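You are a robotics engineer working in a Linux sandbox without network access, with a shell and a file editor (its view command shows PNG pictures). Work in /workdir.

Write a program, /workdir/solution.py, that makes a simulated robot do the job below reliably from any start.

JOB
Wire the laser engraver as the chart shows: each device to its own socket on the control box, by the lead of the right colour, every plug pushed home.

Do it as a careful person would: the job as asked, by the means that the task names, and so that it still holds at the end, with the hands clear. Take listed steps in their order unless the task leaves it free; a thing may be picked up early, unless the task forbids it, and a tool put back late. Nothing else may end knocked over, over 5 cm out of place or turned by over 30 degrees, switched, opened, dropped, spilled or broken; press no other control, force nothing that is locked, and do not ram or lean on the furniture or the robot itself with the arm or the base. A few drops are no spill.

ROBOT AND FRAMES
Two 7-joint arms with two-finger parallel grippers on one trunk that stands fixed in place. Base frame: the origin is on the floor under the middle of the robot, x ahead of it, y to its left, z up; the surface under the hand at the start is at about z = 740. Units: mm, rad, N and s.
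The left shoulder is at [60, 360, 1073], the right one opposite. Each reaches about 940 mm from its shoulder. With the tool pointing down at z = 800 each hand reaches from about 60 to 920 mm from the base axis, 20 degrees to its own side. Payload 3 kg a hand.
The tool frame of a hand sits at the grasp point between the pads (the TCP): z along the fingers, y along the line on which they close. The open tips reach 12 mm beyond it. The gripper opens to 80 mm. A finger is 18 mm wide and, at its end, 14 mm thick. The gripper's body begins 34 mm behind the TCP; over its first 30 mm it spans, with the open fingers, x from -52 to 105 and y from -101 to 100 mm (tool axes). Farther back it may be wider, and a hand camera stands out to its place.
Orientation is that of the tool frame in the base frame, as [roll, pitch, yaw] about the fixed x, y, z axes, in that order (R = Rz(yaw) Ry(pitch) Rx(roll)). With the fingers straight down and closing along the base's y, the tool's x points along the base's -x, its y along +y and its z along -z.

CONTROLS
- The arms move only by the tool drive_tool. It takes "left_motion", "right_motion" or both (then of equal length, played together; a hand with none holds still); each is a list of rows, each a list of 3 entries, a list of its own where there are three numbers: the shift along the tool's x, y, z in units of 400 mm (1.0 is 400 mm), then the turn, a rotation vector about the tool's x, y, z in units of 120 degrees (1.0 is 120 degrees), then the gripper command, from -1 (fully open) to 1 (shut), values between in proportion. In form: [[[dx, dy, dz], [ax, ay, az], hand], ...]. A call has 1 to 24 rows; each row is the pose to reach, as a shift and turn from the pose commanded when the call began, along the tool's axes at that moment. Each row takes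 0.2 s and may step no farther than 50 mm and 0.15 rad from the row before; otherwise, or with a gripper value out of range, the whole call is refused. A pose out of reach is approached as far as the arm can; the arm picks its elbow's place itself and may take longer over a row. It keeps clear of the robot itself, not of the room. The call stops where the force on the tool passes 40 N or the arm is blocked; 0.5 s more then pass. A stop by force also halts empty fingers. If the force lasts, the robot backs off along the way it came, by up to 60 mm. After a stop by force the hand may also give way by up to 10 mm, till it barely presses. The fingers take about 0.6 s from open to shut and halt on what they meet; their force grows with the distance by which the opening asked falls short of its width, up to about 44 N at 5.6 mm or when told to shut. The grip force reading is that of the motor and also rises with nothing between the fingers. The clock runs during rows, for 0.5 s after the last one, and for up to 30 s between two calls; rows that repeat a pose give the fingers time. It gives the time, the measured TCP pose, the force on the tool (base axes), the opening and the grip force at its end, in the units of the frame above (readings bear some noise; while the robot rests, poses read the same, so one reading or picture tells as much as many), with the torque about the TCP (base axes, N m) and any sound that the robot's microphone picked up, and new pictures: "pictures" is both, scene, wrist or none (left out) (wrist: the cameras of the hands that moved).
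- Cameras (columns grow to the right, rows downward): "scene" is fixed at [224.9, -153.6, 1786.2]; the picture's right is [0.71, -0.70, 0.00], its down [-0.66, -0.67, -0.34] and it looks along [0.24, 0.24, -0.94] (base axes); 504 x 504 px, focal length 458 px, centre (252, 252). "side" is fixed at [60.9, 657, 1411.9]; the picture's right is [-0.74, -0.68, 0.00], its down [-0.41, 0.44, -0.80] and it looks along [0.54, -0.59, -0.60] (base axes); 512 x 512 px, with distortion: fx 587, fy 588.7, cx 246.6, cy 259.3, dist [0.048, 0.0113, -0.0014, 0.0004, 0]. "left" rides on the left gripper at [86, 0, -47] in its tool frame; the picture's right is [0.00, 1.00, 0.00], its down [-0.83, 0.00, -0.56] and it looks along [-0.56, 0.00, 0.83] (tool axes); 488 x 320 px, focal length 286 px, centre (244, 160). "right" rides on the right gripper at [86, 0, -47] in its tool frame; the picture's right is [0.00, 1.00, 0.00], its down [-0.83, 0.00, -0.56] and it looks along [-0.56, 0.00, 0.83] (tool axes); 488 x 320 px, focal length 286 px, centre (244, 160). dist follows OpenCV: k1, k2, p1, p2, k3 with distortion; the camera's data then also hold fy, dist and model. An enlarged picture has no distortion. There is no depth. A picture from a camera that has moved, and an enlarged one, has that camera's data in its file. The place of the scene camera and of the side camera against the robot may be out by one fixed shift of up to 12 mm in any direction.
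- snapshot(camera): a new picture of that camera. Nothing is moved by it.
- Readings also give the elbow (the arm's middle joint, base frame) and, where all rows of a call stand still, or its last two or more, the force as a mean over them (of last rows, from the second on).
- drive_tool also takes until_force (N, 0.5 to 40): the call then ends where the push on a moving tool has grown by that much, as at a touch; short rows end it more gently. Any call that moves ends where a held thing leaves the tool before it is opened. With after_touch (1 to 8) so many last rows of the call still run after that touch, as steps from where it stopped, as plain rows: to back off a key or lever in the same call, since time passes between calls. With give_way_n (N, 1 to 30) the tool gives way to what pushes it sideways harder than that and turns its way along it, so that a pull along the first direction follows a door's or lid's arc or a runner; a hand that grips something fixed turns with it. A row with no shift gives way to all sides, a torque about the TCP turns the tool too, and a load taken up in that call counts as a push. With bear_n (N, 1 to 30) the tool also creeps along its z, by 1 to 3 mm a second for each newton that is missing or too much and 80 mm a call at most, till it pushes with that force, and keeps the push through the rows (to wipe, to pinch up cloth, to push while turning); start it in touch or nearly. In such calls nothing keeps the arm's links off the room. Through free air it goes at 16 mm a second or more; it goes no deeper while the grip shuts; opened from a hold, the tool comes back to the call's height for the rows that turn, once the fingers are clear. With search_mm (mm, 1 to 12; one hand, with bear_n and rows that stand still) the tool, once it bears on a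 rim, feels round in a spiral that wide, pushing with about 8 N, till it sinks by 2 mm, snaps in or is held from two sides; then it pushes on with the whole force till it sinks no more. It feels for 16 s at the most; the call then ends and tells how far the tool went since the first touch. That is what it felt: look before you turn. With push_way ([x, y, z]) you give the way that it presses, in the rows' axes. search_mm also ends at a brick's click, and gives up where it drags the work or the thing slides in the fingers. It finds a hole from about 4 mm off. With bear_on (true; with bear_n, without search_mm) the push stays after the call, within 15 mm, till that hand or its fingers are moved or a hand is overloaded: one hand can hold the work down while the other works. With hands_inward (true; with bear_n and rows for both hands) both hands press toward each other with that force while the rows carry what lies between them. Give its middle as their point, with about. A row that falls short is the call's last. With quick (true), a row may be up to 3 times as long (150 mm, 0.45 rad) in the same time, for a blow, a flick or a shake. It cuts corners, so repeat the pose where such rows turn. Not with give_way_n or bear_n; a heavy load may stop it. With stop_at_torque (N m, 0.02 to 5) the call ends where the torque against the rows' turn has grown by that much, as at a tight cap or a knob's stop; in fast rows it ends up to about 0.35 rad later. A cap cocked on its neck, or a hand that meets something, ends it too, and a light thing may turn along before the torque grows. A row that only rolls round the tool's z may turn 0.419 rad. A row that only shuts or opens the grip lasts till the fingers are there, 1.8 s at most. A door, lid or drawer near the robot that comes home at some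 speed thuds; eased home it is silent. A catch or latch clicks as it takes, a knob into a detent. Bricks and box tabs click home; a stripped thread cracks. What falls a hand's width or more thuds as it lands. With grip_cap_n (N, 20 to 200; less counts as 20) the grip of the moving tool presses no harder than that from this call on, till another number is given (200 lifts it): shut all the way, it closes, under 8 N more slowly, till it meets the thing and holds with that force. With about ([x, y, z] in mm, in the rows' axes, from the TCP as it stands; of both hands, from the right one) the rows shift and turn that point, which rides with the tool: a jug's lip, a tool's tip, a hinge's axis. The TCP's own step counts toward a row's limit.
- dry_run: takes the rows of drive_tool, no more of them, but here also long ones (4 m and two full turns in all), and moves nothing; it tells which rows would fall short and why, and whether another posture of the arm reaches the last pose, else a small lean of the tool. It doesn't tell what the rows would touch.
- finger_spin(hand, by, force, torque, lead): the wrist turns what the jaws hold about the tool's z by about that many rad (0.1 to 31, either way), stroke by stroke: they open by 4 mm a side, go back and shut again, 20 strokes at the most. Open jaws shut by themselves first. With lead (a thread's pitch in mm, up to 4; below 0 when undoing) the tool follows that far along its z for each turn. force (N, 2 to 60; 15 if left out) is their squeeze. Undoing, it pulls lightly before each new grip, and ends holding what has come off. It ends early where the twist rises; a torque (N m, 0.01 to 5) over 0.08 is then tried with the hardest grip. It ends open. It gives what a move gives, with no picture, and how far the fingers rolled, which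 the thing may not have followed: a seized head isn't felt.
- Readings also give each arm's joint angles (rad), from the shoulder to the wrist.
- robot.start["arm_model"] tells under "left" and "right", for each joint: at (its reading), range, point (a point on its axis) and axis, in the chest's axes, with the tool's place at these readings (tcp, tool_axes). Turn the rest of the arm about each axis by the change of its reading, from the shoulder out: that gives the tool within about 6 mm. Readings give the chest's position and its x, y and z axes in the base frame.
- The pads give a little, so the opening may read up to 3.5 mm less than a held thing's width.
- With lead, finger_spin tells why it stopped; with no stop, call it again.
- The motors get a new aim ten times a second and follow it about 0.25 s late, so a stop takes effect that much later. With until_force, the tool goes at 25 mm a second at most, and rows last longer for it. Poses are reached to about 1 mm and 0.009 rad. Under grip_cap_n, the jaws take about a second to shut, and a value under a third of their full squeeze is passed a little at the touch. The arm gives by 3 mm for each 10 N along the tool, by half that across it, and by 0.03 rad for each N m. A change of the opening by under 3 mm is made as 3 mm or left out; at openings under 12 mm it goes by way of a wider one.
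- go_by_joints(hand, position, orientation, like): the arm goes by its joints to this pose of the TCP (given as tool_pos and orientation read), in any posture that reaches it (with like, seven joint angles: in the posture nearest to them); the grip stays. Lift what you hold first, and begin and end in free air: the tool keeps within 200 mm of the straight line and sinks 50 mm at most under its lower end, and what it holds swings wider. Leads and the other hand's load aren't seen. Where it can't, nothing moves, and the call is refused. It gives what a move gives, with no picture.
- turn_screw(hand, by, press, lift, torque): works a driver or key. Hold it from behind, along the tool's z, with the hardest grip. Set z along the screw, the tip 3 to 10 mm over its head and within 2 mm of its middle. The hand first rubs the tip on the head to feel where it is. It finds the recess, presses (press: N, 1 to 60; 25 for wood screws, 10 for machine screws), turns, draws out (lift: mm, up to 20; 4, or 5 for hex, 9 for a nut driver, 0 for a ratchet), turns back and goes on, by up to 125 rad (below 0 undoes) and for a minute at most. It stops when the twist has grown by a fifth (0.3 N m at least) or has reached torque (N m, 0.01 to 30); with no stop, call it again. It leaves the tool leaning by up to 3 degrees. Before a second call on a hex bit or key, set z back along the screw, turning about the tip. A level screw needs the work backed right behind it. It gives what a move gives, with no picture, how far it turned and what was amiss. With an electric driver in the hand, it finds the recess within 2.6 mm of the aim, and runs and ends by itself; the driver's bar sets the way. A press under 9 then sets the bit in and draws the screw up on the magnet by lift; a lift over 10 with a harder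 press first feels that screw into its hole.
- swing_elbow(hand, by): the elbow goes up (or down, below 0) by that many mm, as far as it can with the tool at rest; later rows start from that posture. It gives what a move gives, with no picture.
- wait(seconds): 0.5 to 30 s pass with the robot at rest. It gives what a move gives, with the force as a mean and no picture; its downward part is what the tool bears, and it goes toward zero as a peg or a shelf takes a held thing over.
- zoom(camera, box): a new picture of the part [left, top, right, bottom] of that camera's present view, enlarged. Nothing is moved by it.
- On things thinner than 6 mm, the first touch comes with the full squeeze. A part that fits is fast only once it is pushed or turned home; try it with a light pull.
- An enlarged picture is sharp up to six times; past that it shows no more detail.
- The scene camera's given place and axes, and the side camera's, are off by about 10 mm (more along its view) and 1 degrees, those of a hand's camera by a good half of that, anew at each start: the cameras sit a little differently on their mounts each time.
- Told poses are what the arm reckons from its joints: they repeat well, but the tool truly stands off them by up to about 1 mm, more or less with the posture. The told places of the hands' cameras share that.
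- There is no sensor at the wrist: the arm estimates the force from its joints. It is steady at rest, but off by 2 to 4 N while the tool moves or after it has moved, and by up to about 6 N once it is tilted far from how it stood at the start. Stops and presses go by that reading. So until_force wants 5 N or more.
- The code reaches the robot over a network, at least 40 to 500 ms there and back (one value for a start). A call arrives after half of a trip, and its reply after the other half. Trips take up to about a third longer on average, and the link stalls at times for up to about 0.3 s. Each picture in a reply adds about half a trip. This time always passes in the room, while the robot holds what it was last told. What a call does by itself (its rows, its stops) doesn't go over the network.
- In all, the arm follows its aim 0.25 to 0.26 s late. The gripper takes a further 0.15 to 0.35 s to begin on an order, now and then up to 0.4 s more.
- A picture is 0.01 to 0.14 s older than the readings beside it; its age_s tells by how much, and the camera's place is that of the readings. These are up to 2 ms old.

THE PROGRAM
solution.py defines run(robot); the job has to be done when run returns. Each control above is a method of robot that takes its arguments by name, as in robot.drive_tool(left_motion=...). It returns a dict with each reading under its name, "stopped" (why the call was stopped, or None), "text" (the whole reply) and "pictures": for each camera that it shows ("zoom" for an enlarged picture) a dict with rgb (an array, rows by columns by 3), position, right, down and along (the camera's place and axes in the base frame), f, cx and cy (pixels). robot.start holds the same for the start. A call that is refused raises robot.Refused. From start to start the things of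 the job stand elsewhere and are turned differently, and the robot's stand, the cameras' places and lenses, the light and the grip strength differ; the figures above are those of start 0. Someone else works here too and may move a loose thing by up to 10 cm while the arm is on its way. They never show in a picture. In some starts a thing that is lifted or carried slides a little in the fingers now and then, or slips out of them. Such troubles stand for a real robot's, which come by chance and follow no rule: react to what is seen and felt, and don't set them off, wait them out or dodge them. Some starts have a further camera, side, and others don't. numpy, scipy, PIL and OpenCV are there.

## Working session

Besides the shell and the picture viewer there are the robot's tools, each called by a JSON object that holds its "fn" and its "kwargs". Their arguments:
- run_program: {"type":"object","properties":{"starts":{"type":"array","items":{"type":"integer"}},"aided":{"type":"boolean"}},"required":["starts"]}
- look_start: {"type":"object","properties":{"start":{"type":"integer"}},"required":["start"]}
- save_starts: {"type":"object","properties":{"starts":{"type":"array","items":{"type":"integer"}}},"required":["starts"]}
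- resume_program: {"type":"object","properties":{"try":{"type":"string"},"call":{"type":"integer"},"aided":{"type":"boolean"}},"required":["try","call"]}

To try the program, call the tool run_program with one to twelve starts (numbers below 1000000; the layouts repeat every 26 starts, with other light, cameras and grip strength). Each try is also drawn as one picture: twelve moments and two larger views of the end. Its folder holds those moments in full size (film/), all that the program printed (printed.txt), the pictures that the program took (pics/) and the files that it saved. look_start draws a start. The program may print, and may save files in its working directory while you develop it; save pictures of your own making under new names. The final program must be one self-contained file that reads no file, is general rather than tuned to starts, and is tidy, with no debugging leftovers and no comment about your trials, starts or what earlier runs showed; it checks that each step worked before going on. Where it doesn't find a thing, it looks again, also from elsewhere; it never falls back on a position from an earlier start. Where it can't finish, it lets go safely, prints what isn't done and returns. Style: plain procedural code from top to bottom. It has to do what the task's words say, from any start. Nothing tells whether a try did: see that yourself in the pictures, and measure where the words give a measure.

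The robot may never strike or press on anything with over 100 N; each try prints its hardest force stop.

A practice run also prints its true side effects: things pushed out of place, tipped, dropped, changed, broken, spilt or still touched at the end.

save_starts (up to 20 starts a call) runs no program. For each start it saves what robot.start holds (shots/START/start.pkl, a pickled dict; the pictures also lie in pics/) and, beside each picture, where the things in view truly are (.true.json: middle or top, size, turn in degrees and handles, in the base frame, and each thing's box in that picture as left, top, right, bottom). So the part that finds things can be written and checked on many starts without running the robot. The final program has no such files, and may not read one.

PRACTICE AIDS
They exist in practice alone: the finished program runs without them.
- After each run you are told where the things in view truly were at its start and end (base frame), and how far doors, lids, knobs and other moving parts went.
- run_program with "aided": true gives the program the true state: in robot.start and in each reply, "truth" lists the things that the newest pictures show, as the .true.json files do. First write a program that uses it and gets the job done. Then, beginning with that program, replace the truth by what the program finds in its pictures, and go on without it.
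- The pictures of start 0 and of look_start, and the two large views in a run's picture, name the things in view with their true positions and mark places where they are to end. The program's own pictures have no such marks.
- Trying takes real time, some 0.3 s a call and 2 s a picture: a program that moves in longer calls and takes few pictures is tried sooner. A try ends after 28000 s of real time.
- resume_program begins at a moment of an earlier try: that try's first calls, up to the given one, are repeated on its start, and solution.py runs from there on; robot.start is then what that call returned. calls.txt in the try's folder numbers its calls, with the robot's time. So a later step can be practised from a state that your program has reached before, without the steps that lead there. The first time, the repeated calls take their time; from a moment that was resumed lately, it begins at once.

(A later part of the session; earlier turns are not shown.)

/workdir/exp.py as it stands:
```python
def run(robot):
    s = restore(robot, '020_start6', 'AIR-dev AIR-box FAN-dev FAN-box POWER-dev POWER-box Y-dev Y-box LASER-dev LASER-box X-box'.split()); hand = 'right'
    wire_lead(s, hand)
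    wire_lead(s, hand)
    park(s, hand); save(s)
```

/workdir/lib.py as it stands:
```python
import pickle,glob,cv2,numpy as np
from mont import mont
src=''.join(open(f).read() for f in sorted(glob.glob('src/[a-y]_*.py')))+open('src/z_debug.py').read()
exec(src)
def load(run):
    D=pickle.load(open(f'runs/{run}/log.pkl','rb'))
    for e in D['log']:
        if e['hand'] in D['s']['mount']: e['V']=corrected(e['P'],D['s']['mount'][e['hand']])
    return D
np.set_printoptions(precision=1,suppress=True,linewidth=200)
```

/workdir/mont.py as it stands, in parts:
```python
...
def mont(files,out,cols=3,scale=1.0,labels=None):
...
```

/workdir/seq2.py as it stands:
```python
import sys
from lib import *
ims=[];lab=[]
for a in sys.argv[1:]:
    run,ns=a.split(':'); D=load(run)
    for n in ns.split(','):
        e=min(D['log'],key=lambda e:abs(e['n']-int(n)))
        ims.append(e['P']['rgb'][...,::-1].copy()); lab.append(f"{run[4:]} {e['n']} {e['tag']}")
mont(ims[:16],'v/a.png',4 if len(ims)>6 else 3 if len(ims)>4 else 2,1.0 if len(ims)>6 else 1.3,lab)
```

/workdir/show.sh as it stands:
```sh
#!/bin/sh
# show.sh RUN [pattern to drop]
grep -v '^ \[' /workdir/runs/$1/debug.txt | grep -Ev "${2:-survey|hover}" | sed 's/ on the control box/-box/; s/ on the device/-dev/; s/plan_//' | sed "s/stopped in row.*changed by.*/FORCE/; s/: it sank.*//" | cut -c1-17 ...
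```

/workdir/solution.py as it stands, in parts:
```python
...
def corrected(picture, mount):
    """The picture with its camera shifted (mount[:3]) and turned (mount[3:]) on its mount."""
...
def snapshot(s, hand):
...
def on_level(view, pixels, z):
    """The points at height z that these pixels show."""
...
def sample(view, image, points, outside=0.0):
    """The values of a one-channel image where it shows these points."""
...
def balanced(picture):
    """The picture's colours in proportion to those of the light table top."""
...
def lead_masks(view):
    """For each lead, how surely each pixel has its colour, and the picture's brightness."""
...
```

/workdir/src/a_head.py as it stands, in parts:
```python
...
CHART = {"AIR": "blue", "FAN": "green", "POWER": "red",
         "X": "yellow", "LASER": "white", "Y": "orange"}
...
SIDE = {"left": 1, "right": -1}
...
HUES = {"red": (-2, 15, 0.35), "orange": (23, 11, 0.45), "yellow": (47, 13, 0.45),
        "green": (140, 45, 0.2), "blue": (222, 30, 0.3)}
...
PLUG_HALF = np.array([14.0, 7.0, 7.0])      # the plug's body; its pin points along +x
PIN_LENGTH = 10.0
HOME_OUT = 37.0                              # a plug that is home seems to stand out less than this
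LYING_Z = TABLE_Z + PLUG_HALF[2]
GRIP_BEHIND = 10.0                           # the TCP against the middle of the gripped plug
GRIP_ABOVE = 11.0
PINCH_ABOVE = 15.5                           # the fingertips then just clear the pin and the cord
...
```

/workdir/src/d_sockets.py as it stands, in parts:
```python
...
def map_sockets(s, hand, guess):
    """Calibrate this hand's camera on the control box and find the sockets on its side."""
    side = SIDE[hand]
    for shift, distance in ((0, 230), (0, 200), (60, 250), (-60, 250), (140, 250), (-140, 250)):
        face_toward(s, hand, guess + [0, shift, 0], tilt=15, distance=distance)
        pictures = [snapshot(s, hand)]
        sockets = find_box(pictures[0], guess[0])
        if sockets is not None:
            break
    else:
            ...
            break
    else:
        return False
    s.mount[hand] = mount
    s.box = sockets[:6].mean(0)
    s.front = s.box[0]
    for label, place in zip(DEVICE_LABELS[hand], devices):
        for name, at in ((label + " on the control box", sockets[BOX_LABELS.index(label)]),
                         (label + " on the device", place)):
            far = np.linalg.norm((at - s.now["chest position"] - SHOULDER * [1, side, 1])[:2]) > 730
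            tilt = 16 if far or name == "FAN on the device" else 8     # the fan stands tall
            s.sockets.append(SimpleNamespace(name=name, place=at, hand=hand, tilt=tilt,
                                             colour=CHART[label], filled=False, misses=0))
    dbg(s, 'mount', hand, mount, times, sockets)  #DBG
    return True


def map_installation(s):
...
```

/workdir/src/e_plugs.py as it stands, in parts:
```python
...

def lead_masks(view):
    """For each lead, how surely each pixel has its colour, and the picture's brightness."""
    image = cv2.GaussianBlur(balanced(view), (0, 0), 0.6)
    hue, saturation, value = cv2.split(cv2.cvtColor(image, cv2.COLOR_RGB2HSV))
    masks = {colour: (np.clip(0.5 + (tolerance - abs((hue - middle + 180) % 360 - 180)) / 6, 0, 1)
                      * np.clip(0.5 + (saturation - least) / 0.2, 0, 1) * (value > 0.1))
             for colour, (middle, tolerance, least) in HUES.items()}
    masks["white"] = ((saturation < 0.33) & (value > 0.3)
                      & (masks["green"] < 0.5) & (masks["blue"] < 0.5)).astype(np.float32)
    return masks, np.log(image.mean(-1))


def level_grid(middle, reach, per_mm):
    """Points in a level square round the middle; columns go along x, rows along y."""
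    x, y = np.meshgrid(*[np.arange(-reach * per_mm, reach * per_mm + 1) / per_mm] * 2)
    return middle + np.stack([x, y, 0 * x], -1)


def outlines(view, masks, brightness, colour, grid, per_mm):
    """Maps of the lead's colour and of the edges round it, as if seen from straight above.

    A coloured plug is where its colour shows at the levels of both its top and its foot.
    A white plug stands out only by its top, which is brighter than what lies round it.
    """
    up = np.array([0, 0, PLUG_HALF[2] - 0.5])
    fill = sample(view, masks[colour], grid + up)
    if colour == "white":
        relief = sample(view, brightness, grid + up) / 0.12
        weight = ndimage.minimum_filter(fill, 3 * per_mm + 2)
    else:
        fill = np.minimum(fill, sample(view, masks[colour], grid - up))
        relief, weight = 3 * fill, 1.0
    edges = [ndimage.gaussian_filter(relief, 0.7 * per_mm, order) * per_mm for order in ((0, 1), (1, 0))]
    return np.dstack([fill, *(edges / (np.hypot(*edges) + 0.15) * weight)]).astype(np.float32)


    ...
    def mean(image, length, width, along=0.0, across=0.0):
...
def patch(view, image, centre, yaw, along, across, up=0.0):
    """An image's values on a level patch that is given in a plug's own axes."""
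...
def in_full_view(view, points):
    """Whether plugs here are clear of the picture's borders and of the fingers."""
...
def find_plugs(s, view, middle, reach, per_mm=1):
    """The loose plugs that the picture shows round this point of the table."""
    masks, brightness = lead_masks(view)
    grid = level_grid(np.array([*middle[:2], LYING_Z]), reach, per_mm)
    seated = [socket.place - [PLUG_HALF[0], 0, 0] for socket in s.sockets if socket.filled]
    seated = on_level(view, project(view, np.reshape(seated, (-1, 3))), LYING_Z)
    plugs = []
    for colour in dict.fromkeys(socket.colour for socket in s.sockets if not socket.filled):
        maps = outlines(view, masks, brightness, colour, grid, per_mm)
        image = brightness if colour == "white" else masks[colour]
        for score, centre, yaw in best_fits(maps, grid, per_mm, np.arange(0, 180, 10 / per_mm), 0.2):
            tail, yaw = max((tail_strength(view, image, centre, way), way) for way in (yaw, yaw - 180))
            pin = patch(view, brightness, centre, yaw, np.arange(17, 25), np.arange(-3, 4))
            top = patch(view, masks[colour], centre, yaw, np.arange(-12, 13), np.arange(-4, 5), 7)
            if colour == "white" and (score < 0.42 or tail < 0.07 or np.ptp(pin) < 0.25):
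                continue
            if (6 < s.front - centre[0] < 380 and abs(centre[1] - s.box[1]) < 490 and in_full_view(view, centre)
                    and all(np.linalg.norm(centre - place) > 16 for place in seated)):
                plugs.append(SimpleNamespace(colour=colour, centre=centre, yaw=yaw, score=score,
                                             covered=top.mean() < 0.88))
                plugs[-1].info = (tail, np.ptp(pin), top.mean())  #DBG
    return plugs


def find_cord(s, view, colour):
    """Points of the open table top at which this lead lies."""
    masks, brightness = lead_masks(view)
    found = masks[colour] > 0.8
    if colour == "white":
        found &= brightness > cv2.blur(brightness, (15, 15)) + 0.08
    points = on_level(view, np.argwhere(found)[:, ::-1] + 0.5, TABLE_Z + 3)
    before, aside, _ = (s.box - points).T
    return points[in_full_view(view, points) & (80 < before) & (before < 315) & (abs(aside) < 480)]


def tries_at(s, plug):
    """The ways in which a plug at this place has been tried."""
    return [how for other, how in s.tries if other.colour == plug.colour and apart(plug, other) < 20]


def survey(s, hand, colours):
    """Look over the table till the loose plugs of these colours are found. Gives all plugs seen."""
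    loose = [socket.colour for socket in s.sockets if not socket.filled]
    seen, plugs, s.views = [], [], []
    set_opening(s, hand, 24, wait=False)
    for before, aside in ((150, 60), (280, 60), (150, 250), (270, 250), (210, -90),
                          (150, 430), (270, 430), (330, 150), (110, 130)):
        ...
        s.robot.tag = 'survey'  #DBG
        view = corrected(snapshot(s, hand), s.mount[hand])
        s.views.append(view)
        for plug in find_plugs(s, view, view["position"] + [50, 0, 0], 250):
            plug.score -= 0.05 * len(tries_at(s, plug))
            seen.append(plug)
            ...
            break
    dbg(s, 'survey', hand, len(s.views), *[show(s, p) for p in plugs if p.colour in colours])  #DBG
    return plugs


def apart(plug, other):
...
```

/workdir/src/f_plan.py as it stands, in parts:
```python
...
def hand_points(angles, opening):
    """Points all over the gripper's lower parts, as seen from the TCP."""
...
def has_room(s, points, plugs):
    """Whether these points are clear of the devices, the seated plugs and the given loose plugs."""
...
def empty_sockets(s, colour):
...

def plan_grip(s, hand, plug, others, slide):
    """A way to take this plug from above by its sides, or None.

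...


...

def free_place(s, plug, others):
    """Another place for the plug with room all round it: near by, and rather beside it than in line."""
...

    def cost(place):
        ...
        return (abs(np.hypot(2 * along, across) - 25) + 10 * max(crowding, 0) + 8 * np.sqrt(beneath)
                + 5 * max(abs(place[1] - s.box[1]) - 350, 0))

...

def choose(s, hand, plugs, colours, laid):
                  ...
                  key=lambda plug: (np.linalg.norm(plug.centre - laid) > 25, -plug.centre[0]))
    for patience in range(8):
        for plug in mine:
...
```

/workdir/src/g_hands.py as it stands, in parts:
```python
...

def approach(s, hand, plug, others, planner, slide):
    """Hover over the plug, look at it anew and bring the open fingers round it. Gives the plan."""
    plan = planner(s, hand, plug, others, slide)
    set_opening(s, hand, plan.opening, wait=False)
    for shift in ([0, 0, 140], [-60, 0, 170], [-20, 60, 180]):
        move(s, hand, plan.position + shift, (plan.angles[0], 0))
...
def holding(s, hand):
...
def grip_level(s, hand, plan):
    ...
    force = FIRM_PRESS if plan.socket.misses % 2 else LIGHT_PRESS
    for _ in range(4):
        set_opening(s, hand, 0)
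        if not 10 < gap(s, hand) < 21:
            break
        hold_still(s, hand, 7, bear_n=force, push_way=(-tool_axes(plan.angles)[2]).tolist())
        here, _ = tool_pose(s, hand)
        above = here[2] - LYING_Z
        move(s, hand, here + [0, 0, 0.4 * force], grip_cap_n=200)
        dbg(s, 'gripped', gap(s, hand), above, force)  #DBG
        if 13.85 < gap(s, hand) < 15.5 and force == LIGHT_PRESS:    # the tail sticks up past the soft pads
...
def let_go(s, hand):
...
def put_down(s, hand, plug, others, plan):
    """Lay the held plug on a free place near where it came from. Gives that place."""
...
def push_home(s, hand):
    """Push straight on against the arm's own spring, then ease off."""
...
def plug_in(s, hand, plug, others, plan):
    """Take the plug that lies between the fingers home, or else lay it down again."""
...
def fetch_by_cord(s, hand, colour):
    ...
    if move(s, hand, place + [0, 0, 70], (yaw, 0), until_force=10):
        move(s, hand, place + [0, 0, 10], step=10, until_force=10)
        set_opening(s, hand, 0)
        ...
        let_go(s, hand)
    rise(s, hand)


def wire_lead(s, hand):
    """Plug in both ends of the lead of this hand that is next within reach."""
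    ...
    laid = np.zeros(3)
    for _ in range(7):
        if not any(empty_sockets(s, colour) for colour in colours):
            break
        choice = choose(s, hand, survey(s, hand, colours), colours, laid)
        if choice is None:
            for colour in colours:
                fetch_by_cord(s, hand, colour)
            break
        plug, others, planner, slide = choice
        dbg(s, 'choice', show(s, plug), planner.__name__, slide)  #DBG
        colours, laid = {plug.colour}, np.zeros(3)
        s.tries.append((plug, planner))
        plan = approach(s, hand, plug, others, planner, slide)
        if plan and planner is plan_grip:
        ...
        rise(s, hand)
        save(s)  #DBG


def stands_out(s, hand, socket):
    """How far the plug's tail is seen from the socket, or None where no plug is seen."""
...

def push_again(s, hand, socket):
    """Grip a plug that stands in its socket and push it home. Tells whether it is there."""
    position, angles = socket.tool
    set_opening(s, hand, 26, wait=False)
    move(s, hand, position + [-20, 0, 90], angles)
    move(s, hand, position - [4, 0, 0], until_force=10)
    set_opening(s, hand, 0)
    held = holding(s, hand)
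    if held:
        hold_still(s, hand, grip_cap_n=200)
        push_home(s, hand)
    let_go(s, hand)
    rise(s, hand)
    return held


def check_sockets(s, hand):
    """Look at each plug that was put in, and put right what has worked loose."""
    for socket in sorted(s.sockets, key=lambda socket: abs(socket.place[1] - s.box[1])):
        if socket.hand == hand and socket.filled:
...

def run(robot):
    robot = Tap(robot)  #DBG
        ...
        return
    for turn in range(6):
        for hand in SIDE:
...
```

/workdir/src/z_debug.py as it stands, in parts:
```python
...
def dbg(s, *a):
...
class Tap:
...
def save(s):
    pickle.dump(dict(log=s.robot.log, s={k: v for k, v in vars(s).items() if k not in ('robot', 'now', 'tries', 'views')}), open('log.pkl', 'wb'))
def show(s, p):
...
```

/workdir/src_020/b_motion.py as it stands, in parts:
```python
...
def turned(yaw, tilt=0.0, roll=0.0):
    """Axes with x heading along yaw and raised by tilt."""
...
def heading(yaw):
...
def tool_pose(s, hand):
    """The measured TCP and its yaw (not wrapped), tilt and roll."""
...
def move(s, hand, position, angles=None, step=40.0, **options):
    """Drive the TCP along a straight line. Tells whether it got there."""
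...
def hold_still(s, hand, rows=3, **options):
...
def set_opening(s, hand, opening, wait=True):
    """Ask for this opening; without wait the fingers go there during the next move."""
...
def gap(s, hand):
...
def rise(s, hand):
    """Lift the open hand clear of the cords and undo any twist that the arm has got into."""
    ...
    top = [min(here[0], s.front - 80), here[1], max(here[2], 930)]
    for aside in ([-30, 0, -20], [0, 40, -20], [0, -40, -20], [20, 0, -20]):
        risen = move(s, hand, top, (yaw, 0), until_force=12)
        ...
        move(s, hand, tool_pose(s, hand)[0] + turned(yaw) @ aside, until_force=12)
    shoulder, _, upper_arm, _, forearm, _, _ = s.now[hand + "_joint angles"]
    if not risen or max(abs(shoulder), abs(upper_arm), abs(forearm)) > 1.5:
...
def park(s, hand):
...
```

```bash
cd /workdir; for r in $(ls runs | grep -E '^(026)' | sort -V); do echo -n "$r: "; grep "seat" runs/$r/debug.txt | sed 's/ on the control box/-box/; s/ on the device/-dev/' | awk '{printf "%s:%s%s ", $4, $5, $6}'; echo; done
```

```text
026_start13: POWER-box:32[31] FAN-box:32[31] AIR-box:34[33] AIR-dev:17[32] FAN-dev:33[32] POWER-dev:33[32] X-box:32[31] LASER-box:30[30] Y-box:31[30] Y-dev:32[31] LASER-dev:27[29] X-dev:33[32] 
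026_start15: POWER-box:33[32] FAN-box:32[31] AIR-box:32[31] AIR-dev:18[32] FAN-dev:33[32] POWER-dev:33[32] X-box:33[32] LASER-box:32[31] Y-box:32[31] Y-dev:33[32] LASER-dev:28[28] X-dev:33[32] 
026_start18: POWER-box:32[31] FAN-box:32[31] AIR-box:32[31] AIR-dev:31[30] FAN-dev:32[31] POWER-dev:32[31] X-box:32[31] LASER-box:34[33] Y-box:33[32] Y-dev:0[] Y-dev:0[] Y-dev:0[] LASER-dev:22[23] X-dev:33[32] POWER-box:31[30] FAN-box:33[32] AIR-box:32[31] AIR-dev:31[30] FAN-dev:30[29] POWER-dev:32[31] X-box:32[31] LASER-box:34[33] Y-box:33[32] LASER-dev:22[23] X-dev:33[32] POWER-box:32[31] FAN-box:33[32] AIR-box:32[31] AIR-dev:30[31] FAN-dev:31[30] POWER-dev:32[31] X-box:32[31] LASER-box:34[33] Y-box:33[32] LASER-dev:27[28] X-dev:33[32] POWER-box:32[31] FAN-box:32[31] AIR-box:32[31] AIR-dev:25[32] FAN-dev:32[31] POWER-dev:32[31] X-box:33[32] LASER-box:34[33] Y-box:33[32] LASER-dev:27[28] X-dev:33[32] 
026_start19: POWER-box:31[30] FAN-box:32[31] AIR-box:32[31] AIR-dev:18[31] FAN-dev:31[30] POWER-dev:32[31] X-box:35[34] LASER-box:29[28] Y-box:32[31] Y-dev:32[31] LASER-dev:28[28] X-dev:33[32] 
026_start20: POWER-box:32[31] FAN-box:32[31] AIR-box:32[31] AIR-dev:33[32] FAN-dev:32[31] POWER-dev:32[31] X-box:32[31] LASER-box:31[30] Y-box:32[31] Y-dev:31[30] LASER-dev:29[29] X-dev:32[31] 
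026_start21: POWER-box:32[31] FAN-box:32[31] AIR-box:32[31] AIR-dev:20[31] FAN-dev:32[31] POWER-dev:33[32] X-box:32[31] LASER-box:32[31] Y-box:32[31] Y-dev:33[32] LASER-dev:30[30] X-dev:32[31] 
026_start22: POWER-box:33[32] AIR-box:32[35] AIR-dev:19[34] POWER-dev:32[31] X-box:35[34] LASER-box:32[31] Y-box:33[32] Y-dev:33[32] LASER-dev:28[28] X-dev:33[32] POWER-box:33[32] FAN-box:32[31] AIR-box:33[36] AIR-dev:18[34] FAN-dev:32[31] POWER-dev:32[31] X-box:34[33] LASER-box:32[31] Y-box:33[32] Y-dev:33[32] LASER-dev:27[27] X-dev:34[33] 
026_start23: POWER-box:32[31] FAN-box:31[30] AIR-box:32[31] AIR-dev:19[32] FAN-dev:31[30] POWER-dev:33[32] X-box:32[31] LASER-box:32[32] Y-dev:31[31] LASER-dev:30[31] X-dev:32[31] POWER-box:31[30] FAN-box:33[32] AIR-box:32[31] AIR-dev:32[31] FAN-dev:31[30] POWER-dev:33[32] X-box:33[32] LASER-box:30[30] Y-dev:33[32] LASER-dev:31[32] X-dev:33[32] POWER-box:32[31] FAN-box:32[32] AIR-box:31[30] AIR-dev:32[31] FAN-dev:30[29] POWER-dev:32[31] X-box:32[31] LASER-box:29[29] Y-dev:32[32] LASER-dev:29[30] X-dev:32[31] POWER-box:32[31] FAN-box:31[32] AIR-box:31[30] AIR-dev:31[30] FAN-dev:32[31] POWER-dev:33[32] X-box:33[32] LASER-box:30[30] Y-dev:32[32] LASER-dev:31[32] X-dev:33[32] 
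026_start24: POWER-box:32[31] FAN-box:34[33] AIR-box:34[33] AIR-dev:33[32] FAN-dev:32[31] POWER-dev:33[32] X-box:31[30] LASER-box:36[35] Y-box:33[32] Y-dev:30[29] LASER-dev:21[22] X-dev:33[32] 
026_start25: POWER-box:32[31] FAN-box:33[32] AIR-box:30[29] AIR-dev:31[30] FAN-dev:33[32] POWER-dev:33[32] X-box:31[30] LASER-box:38[40] LASER-box:38[40] LASER-box:39[40] Y-box:32[31] Y-dev:32[31] LASER-dev:22[22] X-dev:32[31] 
```

```bash
cd /workdir; python3 seq2.py 026_start22:315,317,324,349,365,376; ls runs/026_start22/film
```

```text
00_0s.png
01_47s.png
02_83s.png
03_149s.png
04_242s.png
05_374s.png
06_523s.png
07_724s.png
08_898s.png
09_1109s.png
10_1299s.png
11_1532s.png
```

View /workdir/v/a.png

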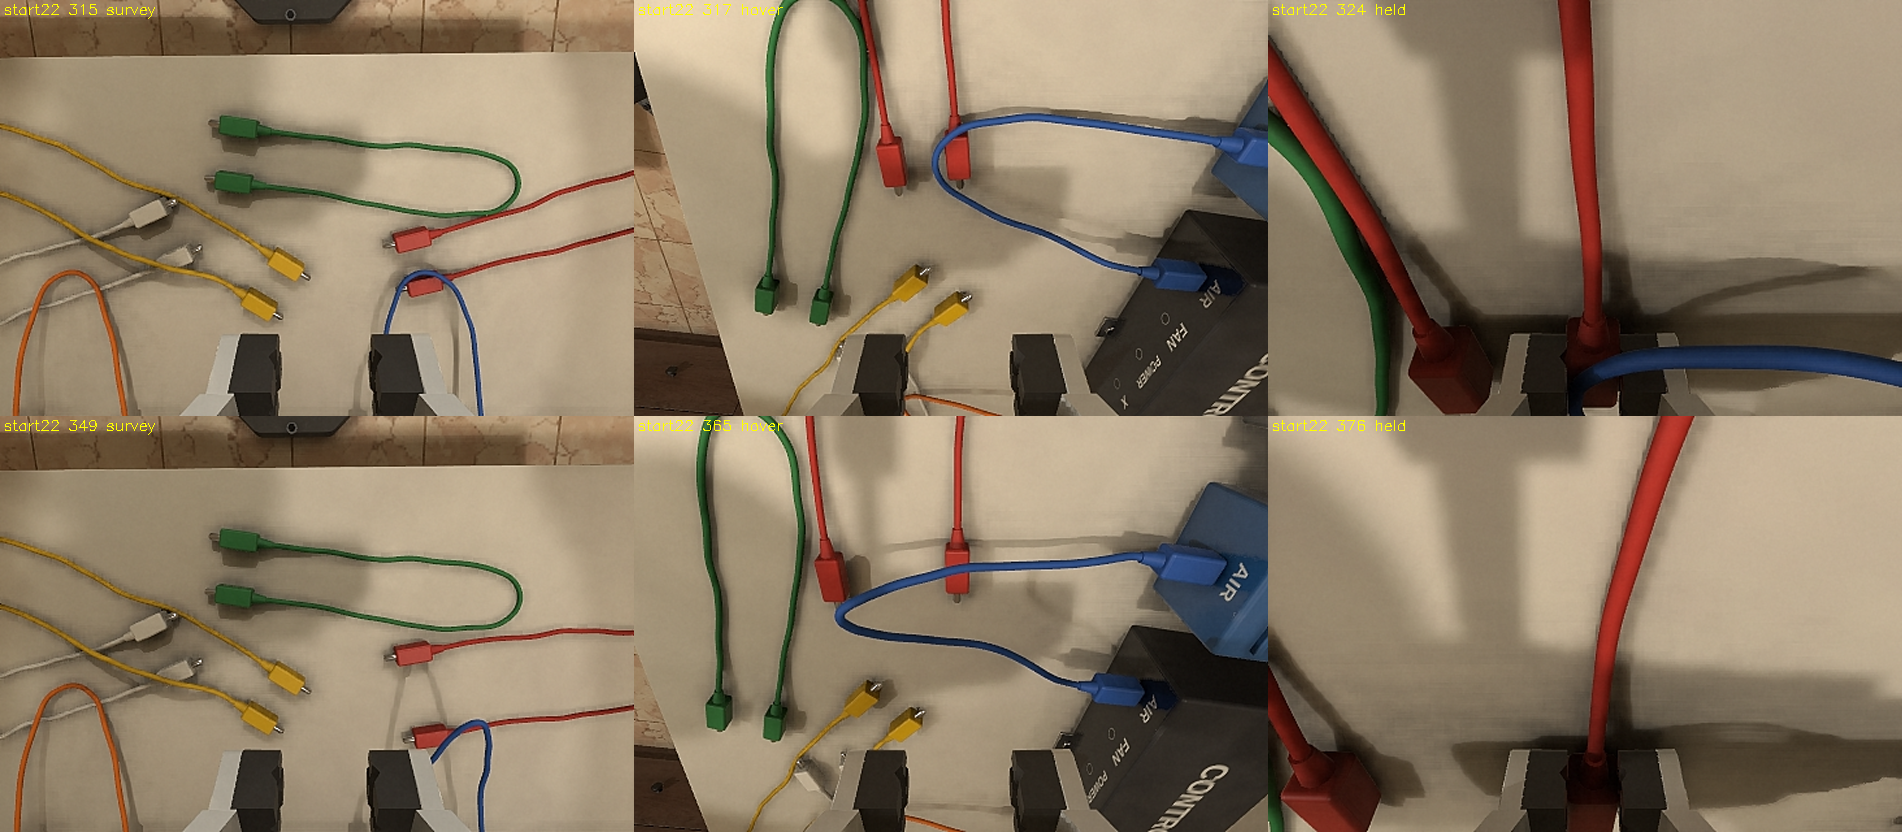

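```bash
cd /workdir; ./show.sh 026_start23 'peek' | sed -n '/#158/,/#241/p' | cut -c1-200; python3 seq2.py 026_start23:156,158,160,175,200,214 026_start18:146,263,265,325,335,362
```

```text
[334 #158] survey right 2 white(204,-101,90d,0.83) white(162,-99,90d,0.82) yellow(242,-97,90d,0.72) yellow(284,-96,90d,0.64) orange(50,-216,110d,0.57) orange(9,-205,110d,
[334 #158] choice orange(50,-216,110d,0.57) pinch 26
[338 #160] hover orange(50,-216,105d,0.77) orange(9,-204,100d,0.36)
[347 #164] put down [-69.9 -14.    0. ] 27.20
[371 #175] survey right 2 orange(12,-205,90d,0.67) orange(120,-230,110d,0.61)
[371 #175] choice orange(120,-230,110d,0.61) grip 26
[377 #177] hover orange(121,-228,115d,0.70)
[391 #183] MISS right [ 497.5 -228.1  763.8] [114.9   8.    0. ] [ 0.1  0.  -6. ] [0. 0. 0.] None [-0.18, 0.48, 0.38, 2.48, -0.16, 0.25, -1.69]
[391 #183] gripped 13.10 10.80 15
[417 #191] insert Y-dev snap [20.2  0.1  0.7] 7.80 13.10 )
[464 #212] survey right 9 orange(20,-189,30d,0.45)
[464 #212] choice orange(20,-189,30d,0.45) pinch 26
[468 #214] hover orange(30,-194,10d,0.45)
[477 #218] put down [-90.2  42.    0. ] 13.10
[479 #219] MISS right [ 582.5 -184.6  785. ] [ 4.7 16.2  0.1] [ -0.7   0.5 -16.7] [ 0.2 -0.2 -0.4] FORCE
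[531 #241] survey right 9 orange(17,-194,20d,0.38)
```

View /workdir/v/a.png

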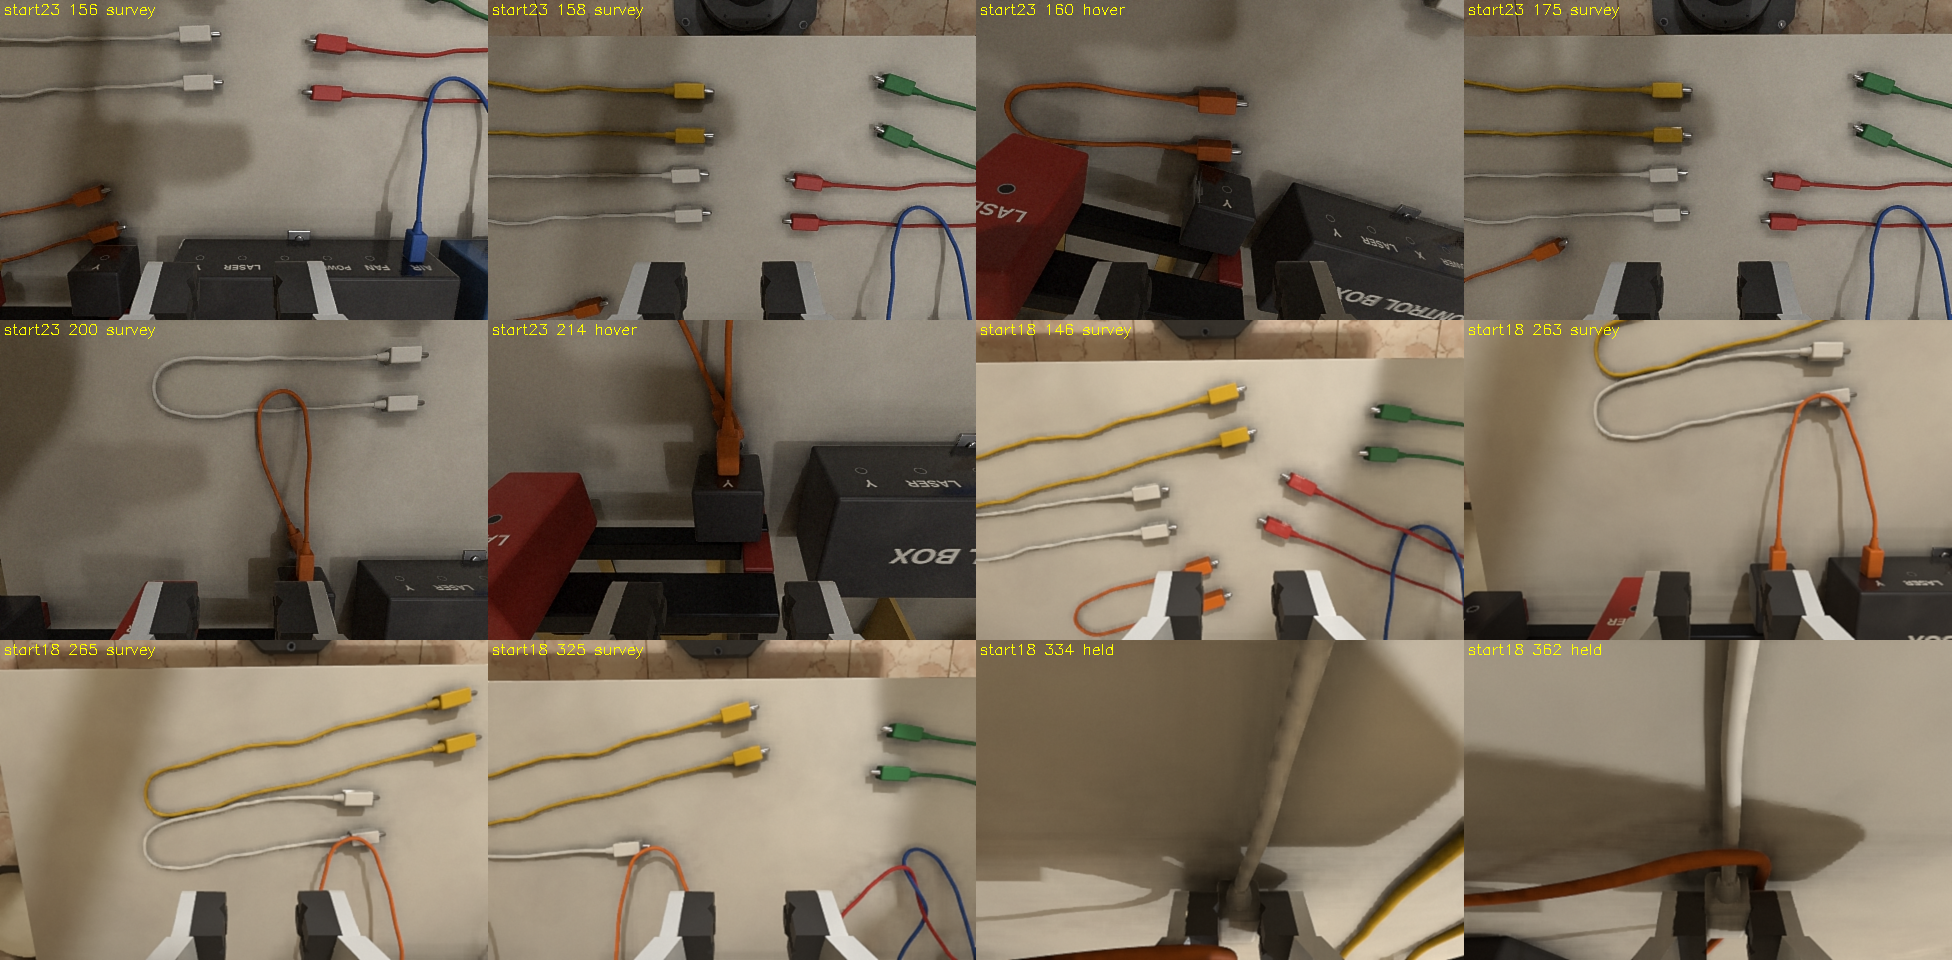

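```bash
cd /workdir; cat lib.py | head -40; cat > t_cord.py <<'E'
import sys
from lib import *
import solution as S
from types import SimpleNamespace
ims=[];lab=[]
for a in sys.argv[1:]:
    run,ns=a.split(':'); D=load(run); s=SimpleNamespace(**D['s'])
    for n in ns.split(','):
        e=min((e for e in D['log'] if e['tag']=='survey'),key=lambda e:abs(e['n']-int(n)))
        view=S.corrected(e['P'],s.mount[e['hand']])
        masks,b=S.lead_masks(view)
        im=e['P']['rgb'][...,::-1].copy()
        disc=cv2.getStructuringElement(cv2.MORPH_ELLIPSE,(11,11))
        w=(masks['white']>0.8)&(cv2.morphologyEx(b,cv2.MORPH_TOPHAT,disc)>0.09)
        for m,c in ((w,(255,0,255)),(masks['orange']>0.8,(255,255,0))):
            m=cv2.morphologyEx(m.astype(np.uint8),cv2.MORPH_OPEN,np.ones((2,2)))>0
            im[m]=c
        ims.append(im); lab.append(f"{run[4:]} {e['n']}")
mont(ims[:16],'v/a.png',4,1.0,lab)
E
for r in 13 15 18 19 20 21 24 25; do echo -n "026_start$r:"; grep -m1 -B1 "choice yellow" runs/026_start$r/debug.txt | tail -1 | sed 's/.*#\([0-9]*\)\].*/\1/' | awk '{printf "%d ", $1-2}'; done > args.txt; cat args.txt; python3 t_cord.py $(cat args.txt)
```

```text
import pickle,glob,cv2,numpy as np
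from mont import mont
src=''.join(open(f).read() for f in sorted(glob.glob('src/[a-y]_*.py')))+open('src/z_debug.py').read()
exec(src)
def load(run):
    D=pickle.load(open(f'runs/{run}/log.pkl','rb'))
    for e in D['log']:
        if e['hand'] in D['s']['mount']: e['V']=corrected(e['P'],D['s']['mount'][e['hand']])
    return D
np.set_printoptions(precision=1,suppress=True,linewidth=200)
026_start13:411 026_start15:252 026_start18:482 026_start19:363 026_start20:412 026_start21:441 026_start24:534 026_start25:455 
```

View /workdir/v/a.png

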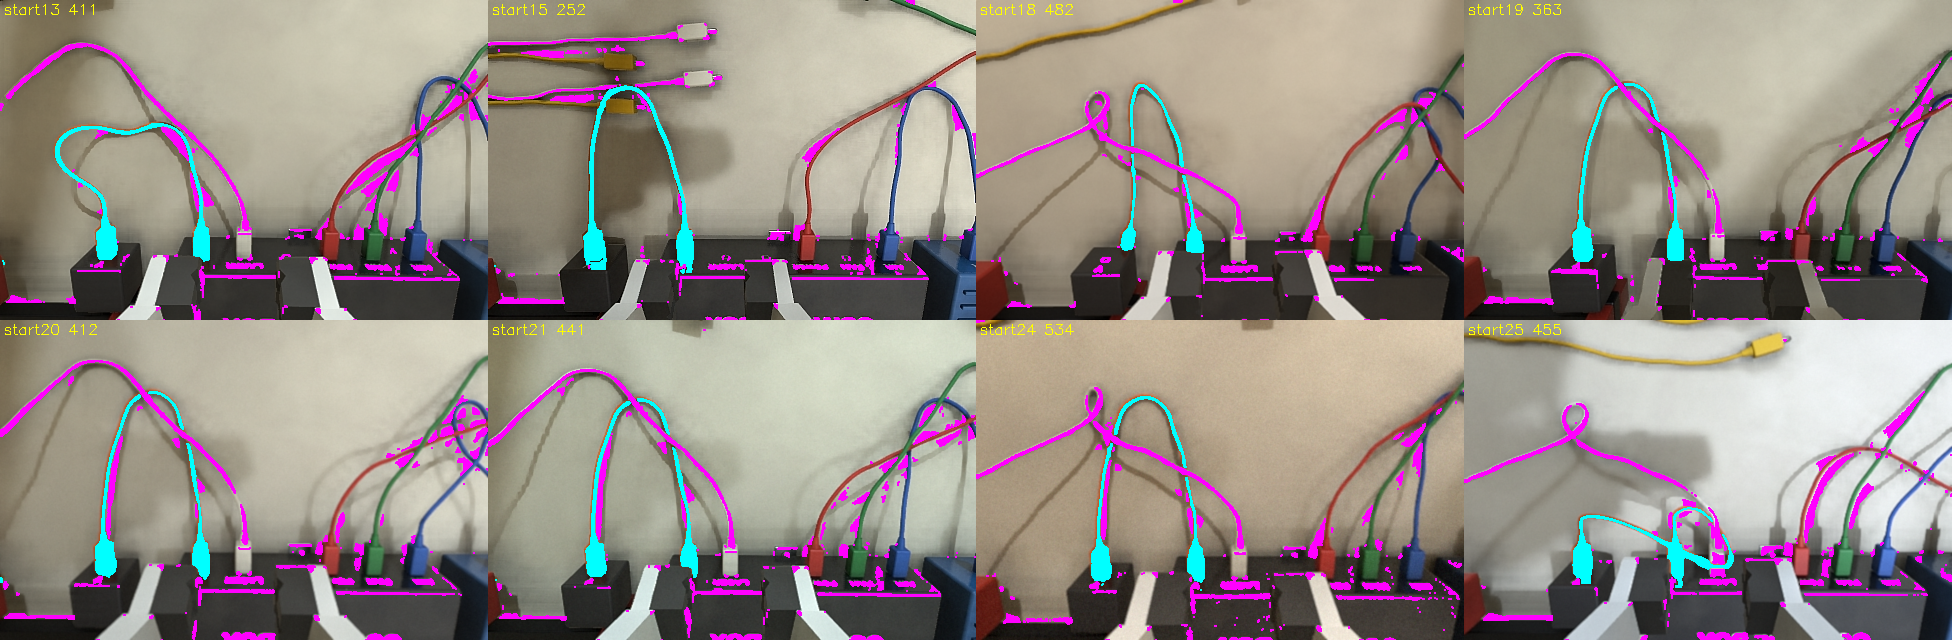

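```bash
cd /workdir; cp -r src src_026; python3 - <<'E'
def sub(p,a,b,n=1):
    t=open(p).read(); assert t.count(a)>=1,(p,a); open(p,'w').write(t.replace(a,b) if n==0 else t.replace(a,b,n))
def cut(p,a,b,new):
    t=open(p).read(); i=t.index(a); j=t.index(b,i) if b else len(t); open(p,'w').write(t[:i]+new+t[j:])

# ---- plugs
p='src/e_plugs.py'
cut(p,'def lead_masks','def level_grid','''def look_down(s, hand):
    """A calibrated picture, with its brightness and how surely each pixel has each lead's colour."""
    view = corrected(snapshot(s, hand), s.mount[hand])
    image = cv2.GaussianBlur(balanced(view), (0, 0), 0.6)
    hue, saturation, value = cv2.split(cv2.cvtColor(image, cv2.COLOR_RGB2HSV))
    for colour, (middle, tolerance, least) in HUES.items():
        view[colour] = (np.clip(0.5 + (tolerance - abs((hue - middle + 180) % 360 - 180)) / 6, 0, 1)
                        * np.clip(0.5 + (saturation - least) / 0.2, 0, 1) * (value > 0.1))
    view["white"] = ((saturation < 0.33) & (value > 0.3)
                     & (view["green"] < 0.5) & (view["blue"] < 0.5)).astype(np.float32)
    view["brightness"] = np.log(image.mean(-1))
    return view


''')
sub(p,'def outlines(view, masks, brightness, colour, grid, per_mm):','def outlines(view, colour, grid, per_mm):')
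sub(p,'    masks, brightness = lead_masks(view)\n','',0)
sub(p,'outlines(view, masks, brightness, colour, grid, per_mm)','outlines(view, colour, grid, per_mm)')
sub(p,'image = brightness if colour == "white" else masks[colour]','image = view["brightness" if colour == "white" else colour]')
sub(p,'masks[colour]','view[colour]',0)
sub(p,'sample(view, brightness,','sample(view, view["brightness"],')
sub(p,'patch(view, brightness,','patch(view, view["brightness"],')
cut(p,'def find_cord','def tries_at','''def find_cord(s, view, colour):
    """Points of the open table top at which this lead lies."""
    found = view[colour] > 0.8
    if colour == "white":
        light = view["brightness"]
        found &= (ndimage.white_tophat(light, 9) > 0.09) & (light > ndimage.median_filter(light, 21) + 0.05)
    pixels = np.argwhere(ndimage.binary_opening(found, np.ones((2, 2))))[:, ::-1] + 0.5
    points = on_level(view, pixels, LYING_Z)
    before, aside, _ = (s.box - points).T
    return points[in_full_view(view, points) & (80 < before) & (before < 315) & (abs(aside) < 480)]


''')
sub(p,'view = corrected(snapshot(s, hand), s.mount[hand])\n        s.views','view = look_down(s, hand)\n        s.views')
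sub(p,'''    dbg(s, 'survey', hand''','''    wired = [colour for colour in CHART.values() if colour not in loose]
    s.loops = np.vstack([np.empty((0, 3))] + [find_cord(s, view, colour) for view, colour in product(s.views, wired)])
    dbg(s, 'survey', hand''')

# ---- planning
p='src/f_plan.py'
cut(p,'def plan_grip','def free_place','''def in_loop(s, place, yaw):
    """Whether a finger that came down here would be on or inside the loop of a wired lead."""
    deep, wide, _ = abs(turned(yaw)) @ [14, 30, 0]
    return np.sum((s.loops[:, 0] < place[0] + deep) & (abs(s.loops[:, 1] - place[1]) < wide)) > 30


def plan_grip(s, hand, plug, others, slide):
    """A way to take this plug from above by its sides, or None.

    The open fingers come down further along the plug's line, if possible outside all loops,
    and slide from there to the plug, combing crossing cords off it.
    """
    socket = empty_sockets(s, plug.colour)[-1]
    yaw = (plug.yaw + 70 * SIDE[hand] + 180) % 360 - 180 - 70 * SIDE[hand]
    position = plug.centre - GRIP_BEHIND * heading(yaw) + [0, 0, GRIP_ABOVE]
    short = [slide, slide / 2, 0]
    outside = [ahead for ahead in short if not in_loop(s, position + ahead * heading(yaw), yaw)] or [
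        ahead for ahead in (45, 65, -40, 85, -65, 105, 125, -90, 145)
        if not in_loop(s, position + ahead * heading(yaw), yaw)]
    for slides, (openings, tilt) in product((outside, short), (((28, 23), socket.tilt), ((23, 20), 16))):
        for ahead, opening in product(slides, openings):
            entry = position + ahead * heading(yaw)
            points = hand_points((yaw, tilt), opening)
            if all(has_room(s, place + points, others) for place in np.linspace(entry, position, 7)):
                return SimpleNamespace(position=position, entry=entry, angles=(yaw, tilt),
                                       opening=opening, socket=socket)
    return None


def plan_pinch(s, plug, others):
    """A way to pinch the plug's top, as square on as there is room, only to move it, or None."""
    yaws = sorted(range(-90, 91, 5), key=lambda yaw: abs((plug.yaw - yaw + 45) % 90 - 45) + abs(yaw) / 5)
    for behind, yaw, tilt in product((2, 6, 10, 15), yaws, (8, 16)):
        deep, wide, _ = abs(turned(plug.yaw - yaw)) @ PLUG_HALF
        position = plug.centre - behind * heading(yaw) + [0, 0, PINCH_ABOVE]
        if (behind < deep + 4 and has_room(s, position + hand_points((yaw, tilt), 2 * wide + 12), others)
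                and has_room(s, position + hand_points((yaw, tilt), 2 * wide - 4), [])):
            return SimpleNamespace(position=position, entry=position, angles=(yaw, tilt),
                                   opening=2 * wide + 12, socket=None)
    return None


def make_plan(s, hand, plug, others, way):
    """The plan to "grip" or to "pinch" the plug; grips that fail are begun from its other end."""
    if way == "pinch":
        return plan_pinch(s, plug, others)
    return plan_grip(s, hand, plug, others, -16 if tries_at(s, plug).count(way) % 2 else 26)


''')
sub(p,'''                + 5 * max(abs(place[1] - s.box[1]) - 350, 0))''','''                + 5 * max(abs(place[1] - s.box[1]) - 350, 0) + 60 * in_loop(s, place, plug.yaw))''')
cut(p,'    for patience in range(8)',None,'''    for patience, plug, way in product(range(8), mine, ("grip", "pinch")):
        if tries_at(s, plug).count(way) // 2 + plug.covered == patience:
            others = [other for other in plugs if other is not plug]
            if make_plan(s, hand, plug, others, way):
                return plug, others, way
    return None


''')

# ---- hands
p='src/g_hands.py'
sub(p,'def approach(s, hand, plug, others, planner, slide):','def approach(s, hand, plug, others, way):')
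sub(p,'planner(s, hand, plug, others, slide)','make_plan(s, hand, plug, others, way)',0)
sub(p,'corrected(snapshot(s, hand), s.mount[hand])','look_down(s, hand)',0)
sub(p,'''    set_opening(s, hand, plan.opening, wait=False)
    if (move''','''    dbg(s, 'entry', np.linalg.norm(plan.entry - plan.position), np.linalg.norm((plug.centre - plan.position)[:2]))  #DBG
    set_opening(s, hand, plan.opening, wait=False)
    if (move''')
cut(p,'        plug, others, planner, slide = choice','        rise(s, hand)\n        save','''        plug, others, way = choice
        dbg(s, 'choice', show(s, plug), way, 26)  #DBG
        colours, laid = {plug.colour}, np.zeros(3)
        plan = approach(s, hand, plug, others, way)
        s.tries.append((plug, way))
        if plan and way == "grip":
            plug_in(s, hand, plug, others, plan)
        elif plan:
            set_opening(s, hand, 0)
            laid = put_down(s, hand, plug, others, plan)
''')
cut(p,'def stands_out','def run','''def push_again(s, hand, socket):
    """Feel for the plug in this socket and push it once more. Tells whether it is still there."""
    position, angles = socket.tool
    set_opening(s, hand, 24, wait=False)
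    move(s, hand, position + [-20, 0, 80], angles)
    there = True
    if move(s, hand, position - [4, 0, 0], step=10, until_force=12):
        set_opening(s, hand, 0)
        there = gap(s, hand) > 10
        dbg(s, 'again', socket.name, gap(s, hand))  #DBG
        if holding(s, hand):
            hold_still(s, hand, grip_cap_n=200)
            push_home(s, hand)
        let_go(s, hand)
    rise(s, hand)
    return there


''')
cut(p,'    for turn in range(6)','    save(s)  #DBG\n    missing','''    for _ in range(7):
        for hand in SIDE:
            wire_lead(s, hand)
            park(s, hand)
        if all(socket.filled for socket in s.sockets):
            for hand in SIDE:
                for socket in sorted(s.sockets, key=lambda socket: abs(socket.place[1] - s.box[1])):
                    if socket.hand == hand:
                        socket.filled = push_again(s, hand, socket)
                park(s, hand)
        if all(socket.filled for socket in s.sockets):
            break
''')
sub(p,'''        move(s, hand, place + [0, 0, 10], step=10''','''        move(s, hand, place + [0, 0, 6], step=10''')

# ---- motion
p='src/b_motion.py'
cut(p,'    for aside in ([-30','    shoulder, _, upper','''    for _ in range(4):
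        risen = move(s, hand, top, (yaw, 0), until_force=12)
        if not s.now["stopped"]:
            break
        dbg(s, 'CAUGHT', s.now[hand + '_ft_force'])  #DBG
        here, _ = tool_pose(s, hand)    # a loop hangs on a finger: it slides off nearer to its sockets
        top = [min(here[0] + 30, s.front - 60), here[1], 980]
        move(s, hand, [*top[:2], here[2] - 10], until_force=12)
''')
sub('src/a_head.py','HOME_OUT = 37.0                              # a plug that is home seems to stand out less than this\n','')
sub('src/z_debug.py',"'tries', 'views')","'tries', 'views', 'loops')")
E
grep -n "masks\|planner\|lead_masks" src/*.py; sh build.sh; python3 -m py_compile solution.py; sed -n '/def fetch_by_cord/,/def wire_lead/p' src/g_hands.py | grep -n "place + \["
```

```text
907 solution.py
19:            move(s, hand, place + [0, 0, 160], (yaw, 0))
21:    if move(s, hand, place + [0, 0, 70], (yaw, 0), until_force=10):
22:        move(s, hand, place + [0, 0, 6], step=10, until_force=10)
```

```bash
cd /workdir; python3 - <<'E'
p='src/g_hands.py'; t=open(p).read()
i=t.index('def run(robot)')
t=t[:i]+'''def wire_all(s):
    """The hands take turns, lead by lead; then each goes over its plugs once more."""
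    for _ in range(7):
        for hand in SIDE:
            wire_lead(s, hand)
            park(s, hand)
        if all(socket.filled for socket in s.sockets):
            for hand in SIDE:
                for socket in sorted(s.sockets, key=lambda socket: abs(socket.place[1] - s.box[1])):
                    if socket.hand == hand:
                        socket.filled = push_again(s, hand, socket)
                park(s, hand)
        if all(socket.filled for socket in s.sockets):
            return


def run(robot):
    robot = Tap(robot)  #DBG
    s = SimpleNamespace(robot=robot, now=robot.start, heard="", mount={}, sockets=[], tries=[],
                        yaw={"left": 0.0, "right": 0.0}, grip={"left": -1.0, "right": -1.0})
    if not map_installation(s):
        print("Not done: the sockets were not found, so no lead is plugged in.")
        return
    wire_all(s)
    save(s)  #DBG
    missing = [socket.name for socket in s.sockets if not socket.filled]
    print("Not done: no plug in " + ", ".join(missing) if missing else "All twelve plugs are home.")
'''
open(p,'w').write(t)
E
cat > t_plan.py <<'E'
import sys,time
from lib import *
def test(run,ns,filled,hand,colour):
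    D=load(run); s=SimpleNamespace(**D['s']); s.tries=[]
    for k in s.sockets: k.filled = k.name.replace(' on the control box', '-box').replace(' on the device', '-dev') in filled.split()
    class R:
        def snapshot(self,camera): return {'pictures':{camera:self.P}}
    s.robot=R(); s.views=[]; seen=[]
    for n in ns:
        s.robot.P=min((e for e in D['log'] if e['tag']=='survey'),key=lambda e:abs(e['n']-n))['P']
        v=look_down(s,hand); s.views.append(v); seen+=find_plugs(s,v,v['position']+[50,0,0],250)
    plugs=[]
    for p in sorted(seen,key=lambda p:-p.score):
        if all(apart(p,o)>12 for o in plugs) and sum(o.colour==p.colour for o in plugs)<2: plugs.append(p)
    loose=[k.colour for k in s.sockets if not k.filled]
    t=time.time(); s.loops=np.vstack([np.empty((0,3))]+[find_cord(s,v,c) for v in s.views for c in CHART.values() if c not in loose]); print(run,len(s.loops),'t',round(time.time()-t,2))
    for p in plugs:
        if p.colour in colour:
            t=time.time(); o=[q for q in plugs if q is not p]
            g=make_plan(s,hand,p,o,'grip'); h=make_plan(s,hand,p,o,'pinch')
            print('  ',show(s,p),'grip',g and (round((g.entry-g.position)@heading(g.angles[0])),g.opening,g.angles[1],in_loop(s,g.entry,g.angles[0])),'pinch',h and (h.angles,round(h.opening),round(np.linalg.norm((h.position-p.centre)[:2]))),round(time.time()-t,2))
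S='AIR-dev AIR-box Y-dev Y-box'
test('026_start22',[313,315],S,'left','red')
test('026_start18',[323,325],S+' POWER-dev POWER-box LASER-dev','right','white')
test('026_start23',[156,158],'AIR-dev AIR-box','right','orange')
test('026_start23',[196,198,200,202],'AIR-dev AIR-box Y-dev','right','orange')
test('026_start15',[250,252],S+' POWER-dev POWER-box','right','yellow white')
test('026_start13',[411,413],S+' POWER-dev POWER-box LASER-dev LASER-box FAN-dev FAN-box','right','yellow')
E
python3 t_plan.py
```

```text
026_start22 2241 t 0.02
   red(156,143,-80d,0.70) grip (65, 28, 8, np.False_) pinch ((10, 8), 40, 2) 0.01
   red(194,131,-80d,0.69) grip (45, 28, 8, np.False_) pinch ((10, 8), 40, 2) 0.01
026_start18 2360 t 0.02
   white(167,-178,100d,0.57) grip (-40, 28, 16, np.False_) pinch ((10, 8), 40, 2) 0.01
026_start23 955 t 0.01
   orange(50,-216,110d,0.57) grip None pinch ((20, 16), 40, 2) 0.01
   orange(9,-205,110d,0.53) grip None pinch ((0, 16), 43, 10) 0.09
026_start23 938 t 0.02
   orange(20,-189,30d,0.45) grip None pinch ((0, 16), 38, 2) 0.03
026_start15 4062 t 0.02
   white(173,-86,90d,0.83) grip (26, 28, 8, np.False_) pinch ((0, 8), 40, 2) 0.01
   white(215,-91,90d,0.83) grip (26, 28, 8, np.False_) pinch ((0, 8), 40, 2) 0.01
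   yellow(147,-165,90d,0.78) grip (-40, 28, 8, np.False_) pinch ((0, 8), 40, 2) 0.01
   yellow(188,-163,90d,0.70) grip (-40, 28, 8, np.False_) pinch ((0, 8), 40, 2) 0.01
026_start13 7033 t 1.66
   yellow(245,-195,90d,0.61) grip (0, 28, 8, np.False_) pinch ((0, 8), 40, 2) 0.01
   yellow(285,-205,100d,0.61) grip (0, 28, 8, np.False_) pinch ((10, 8), 40, 2) 0.01
```

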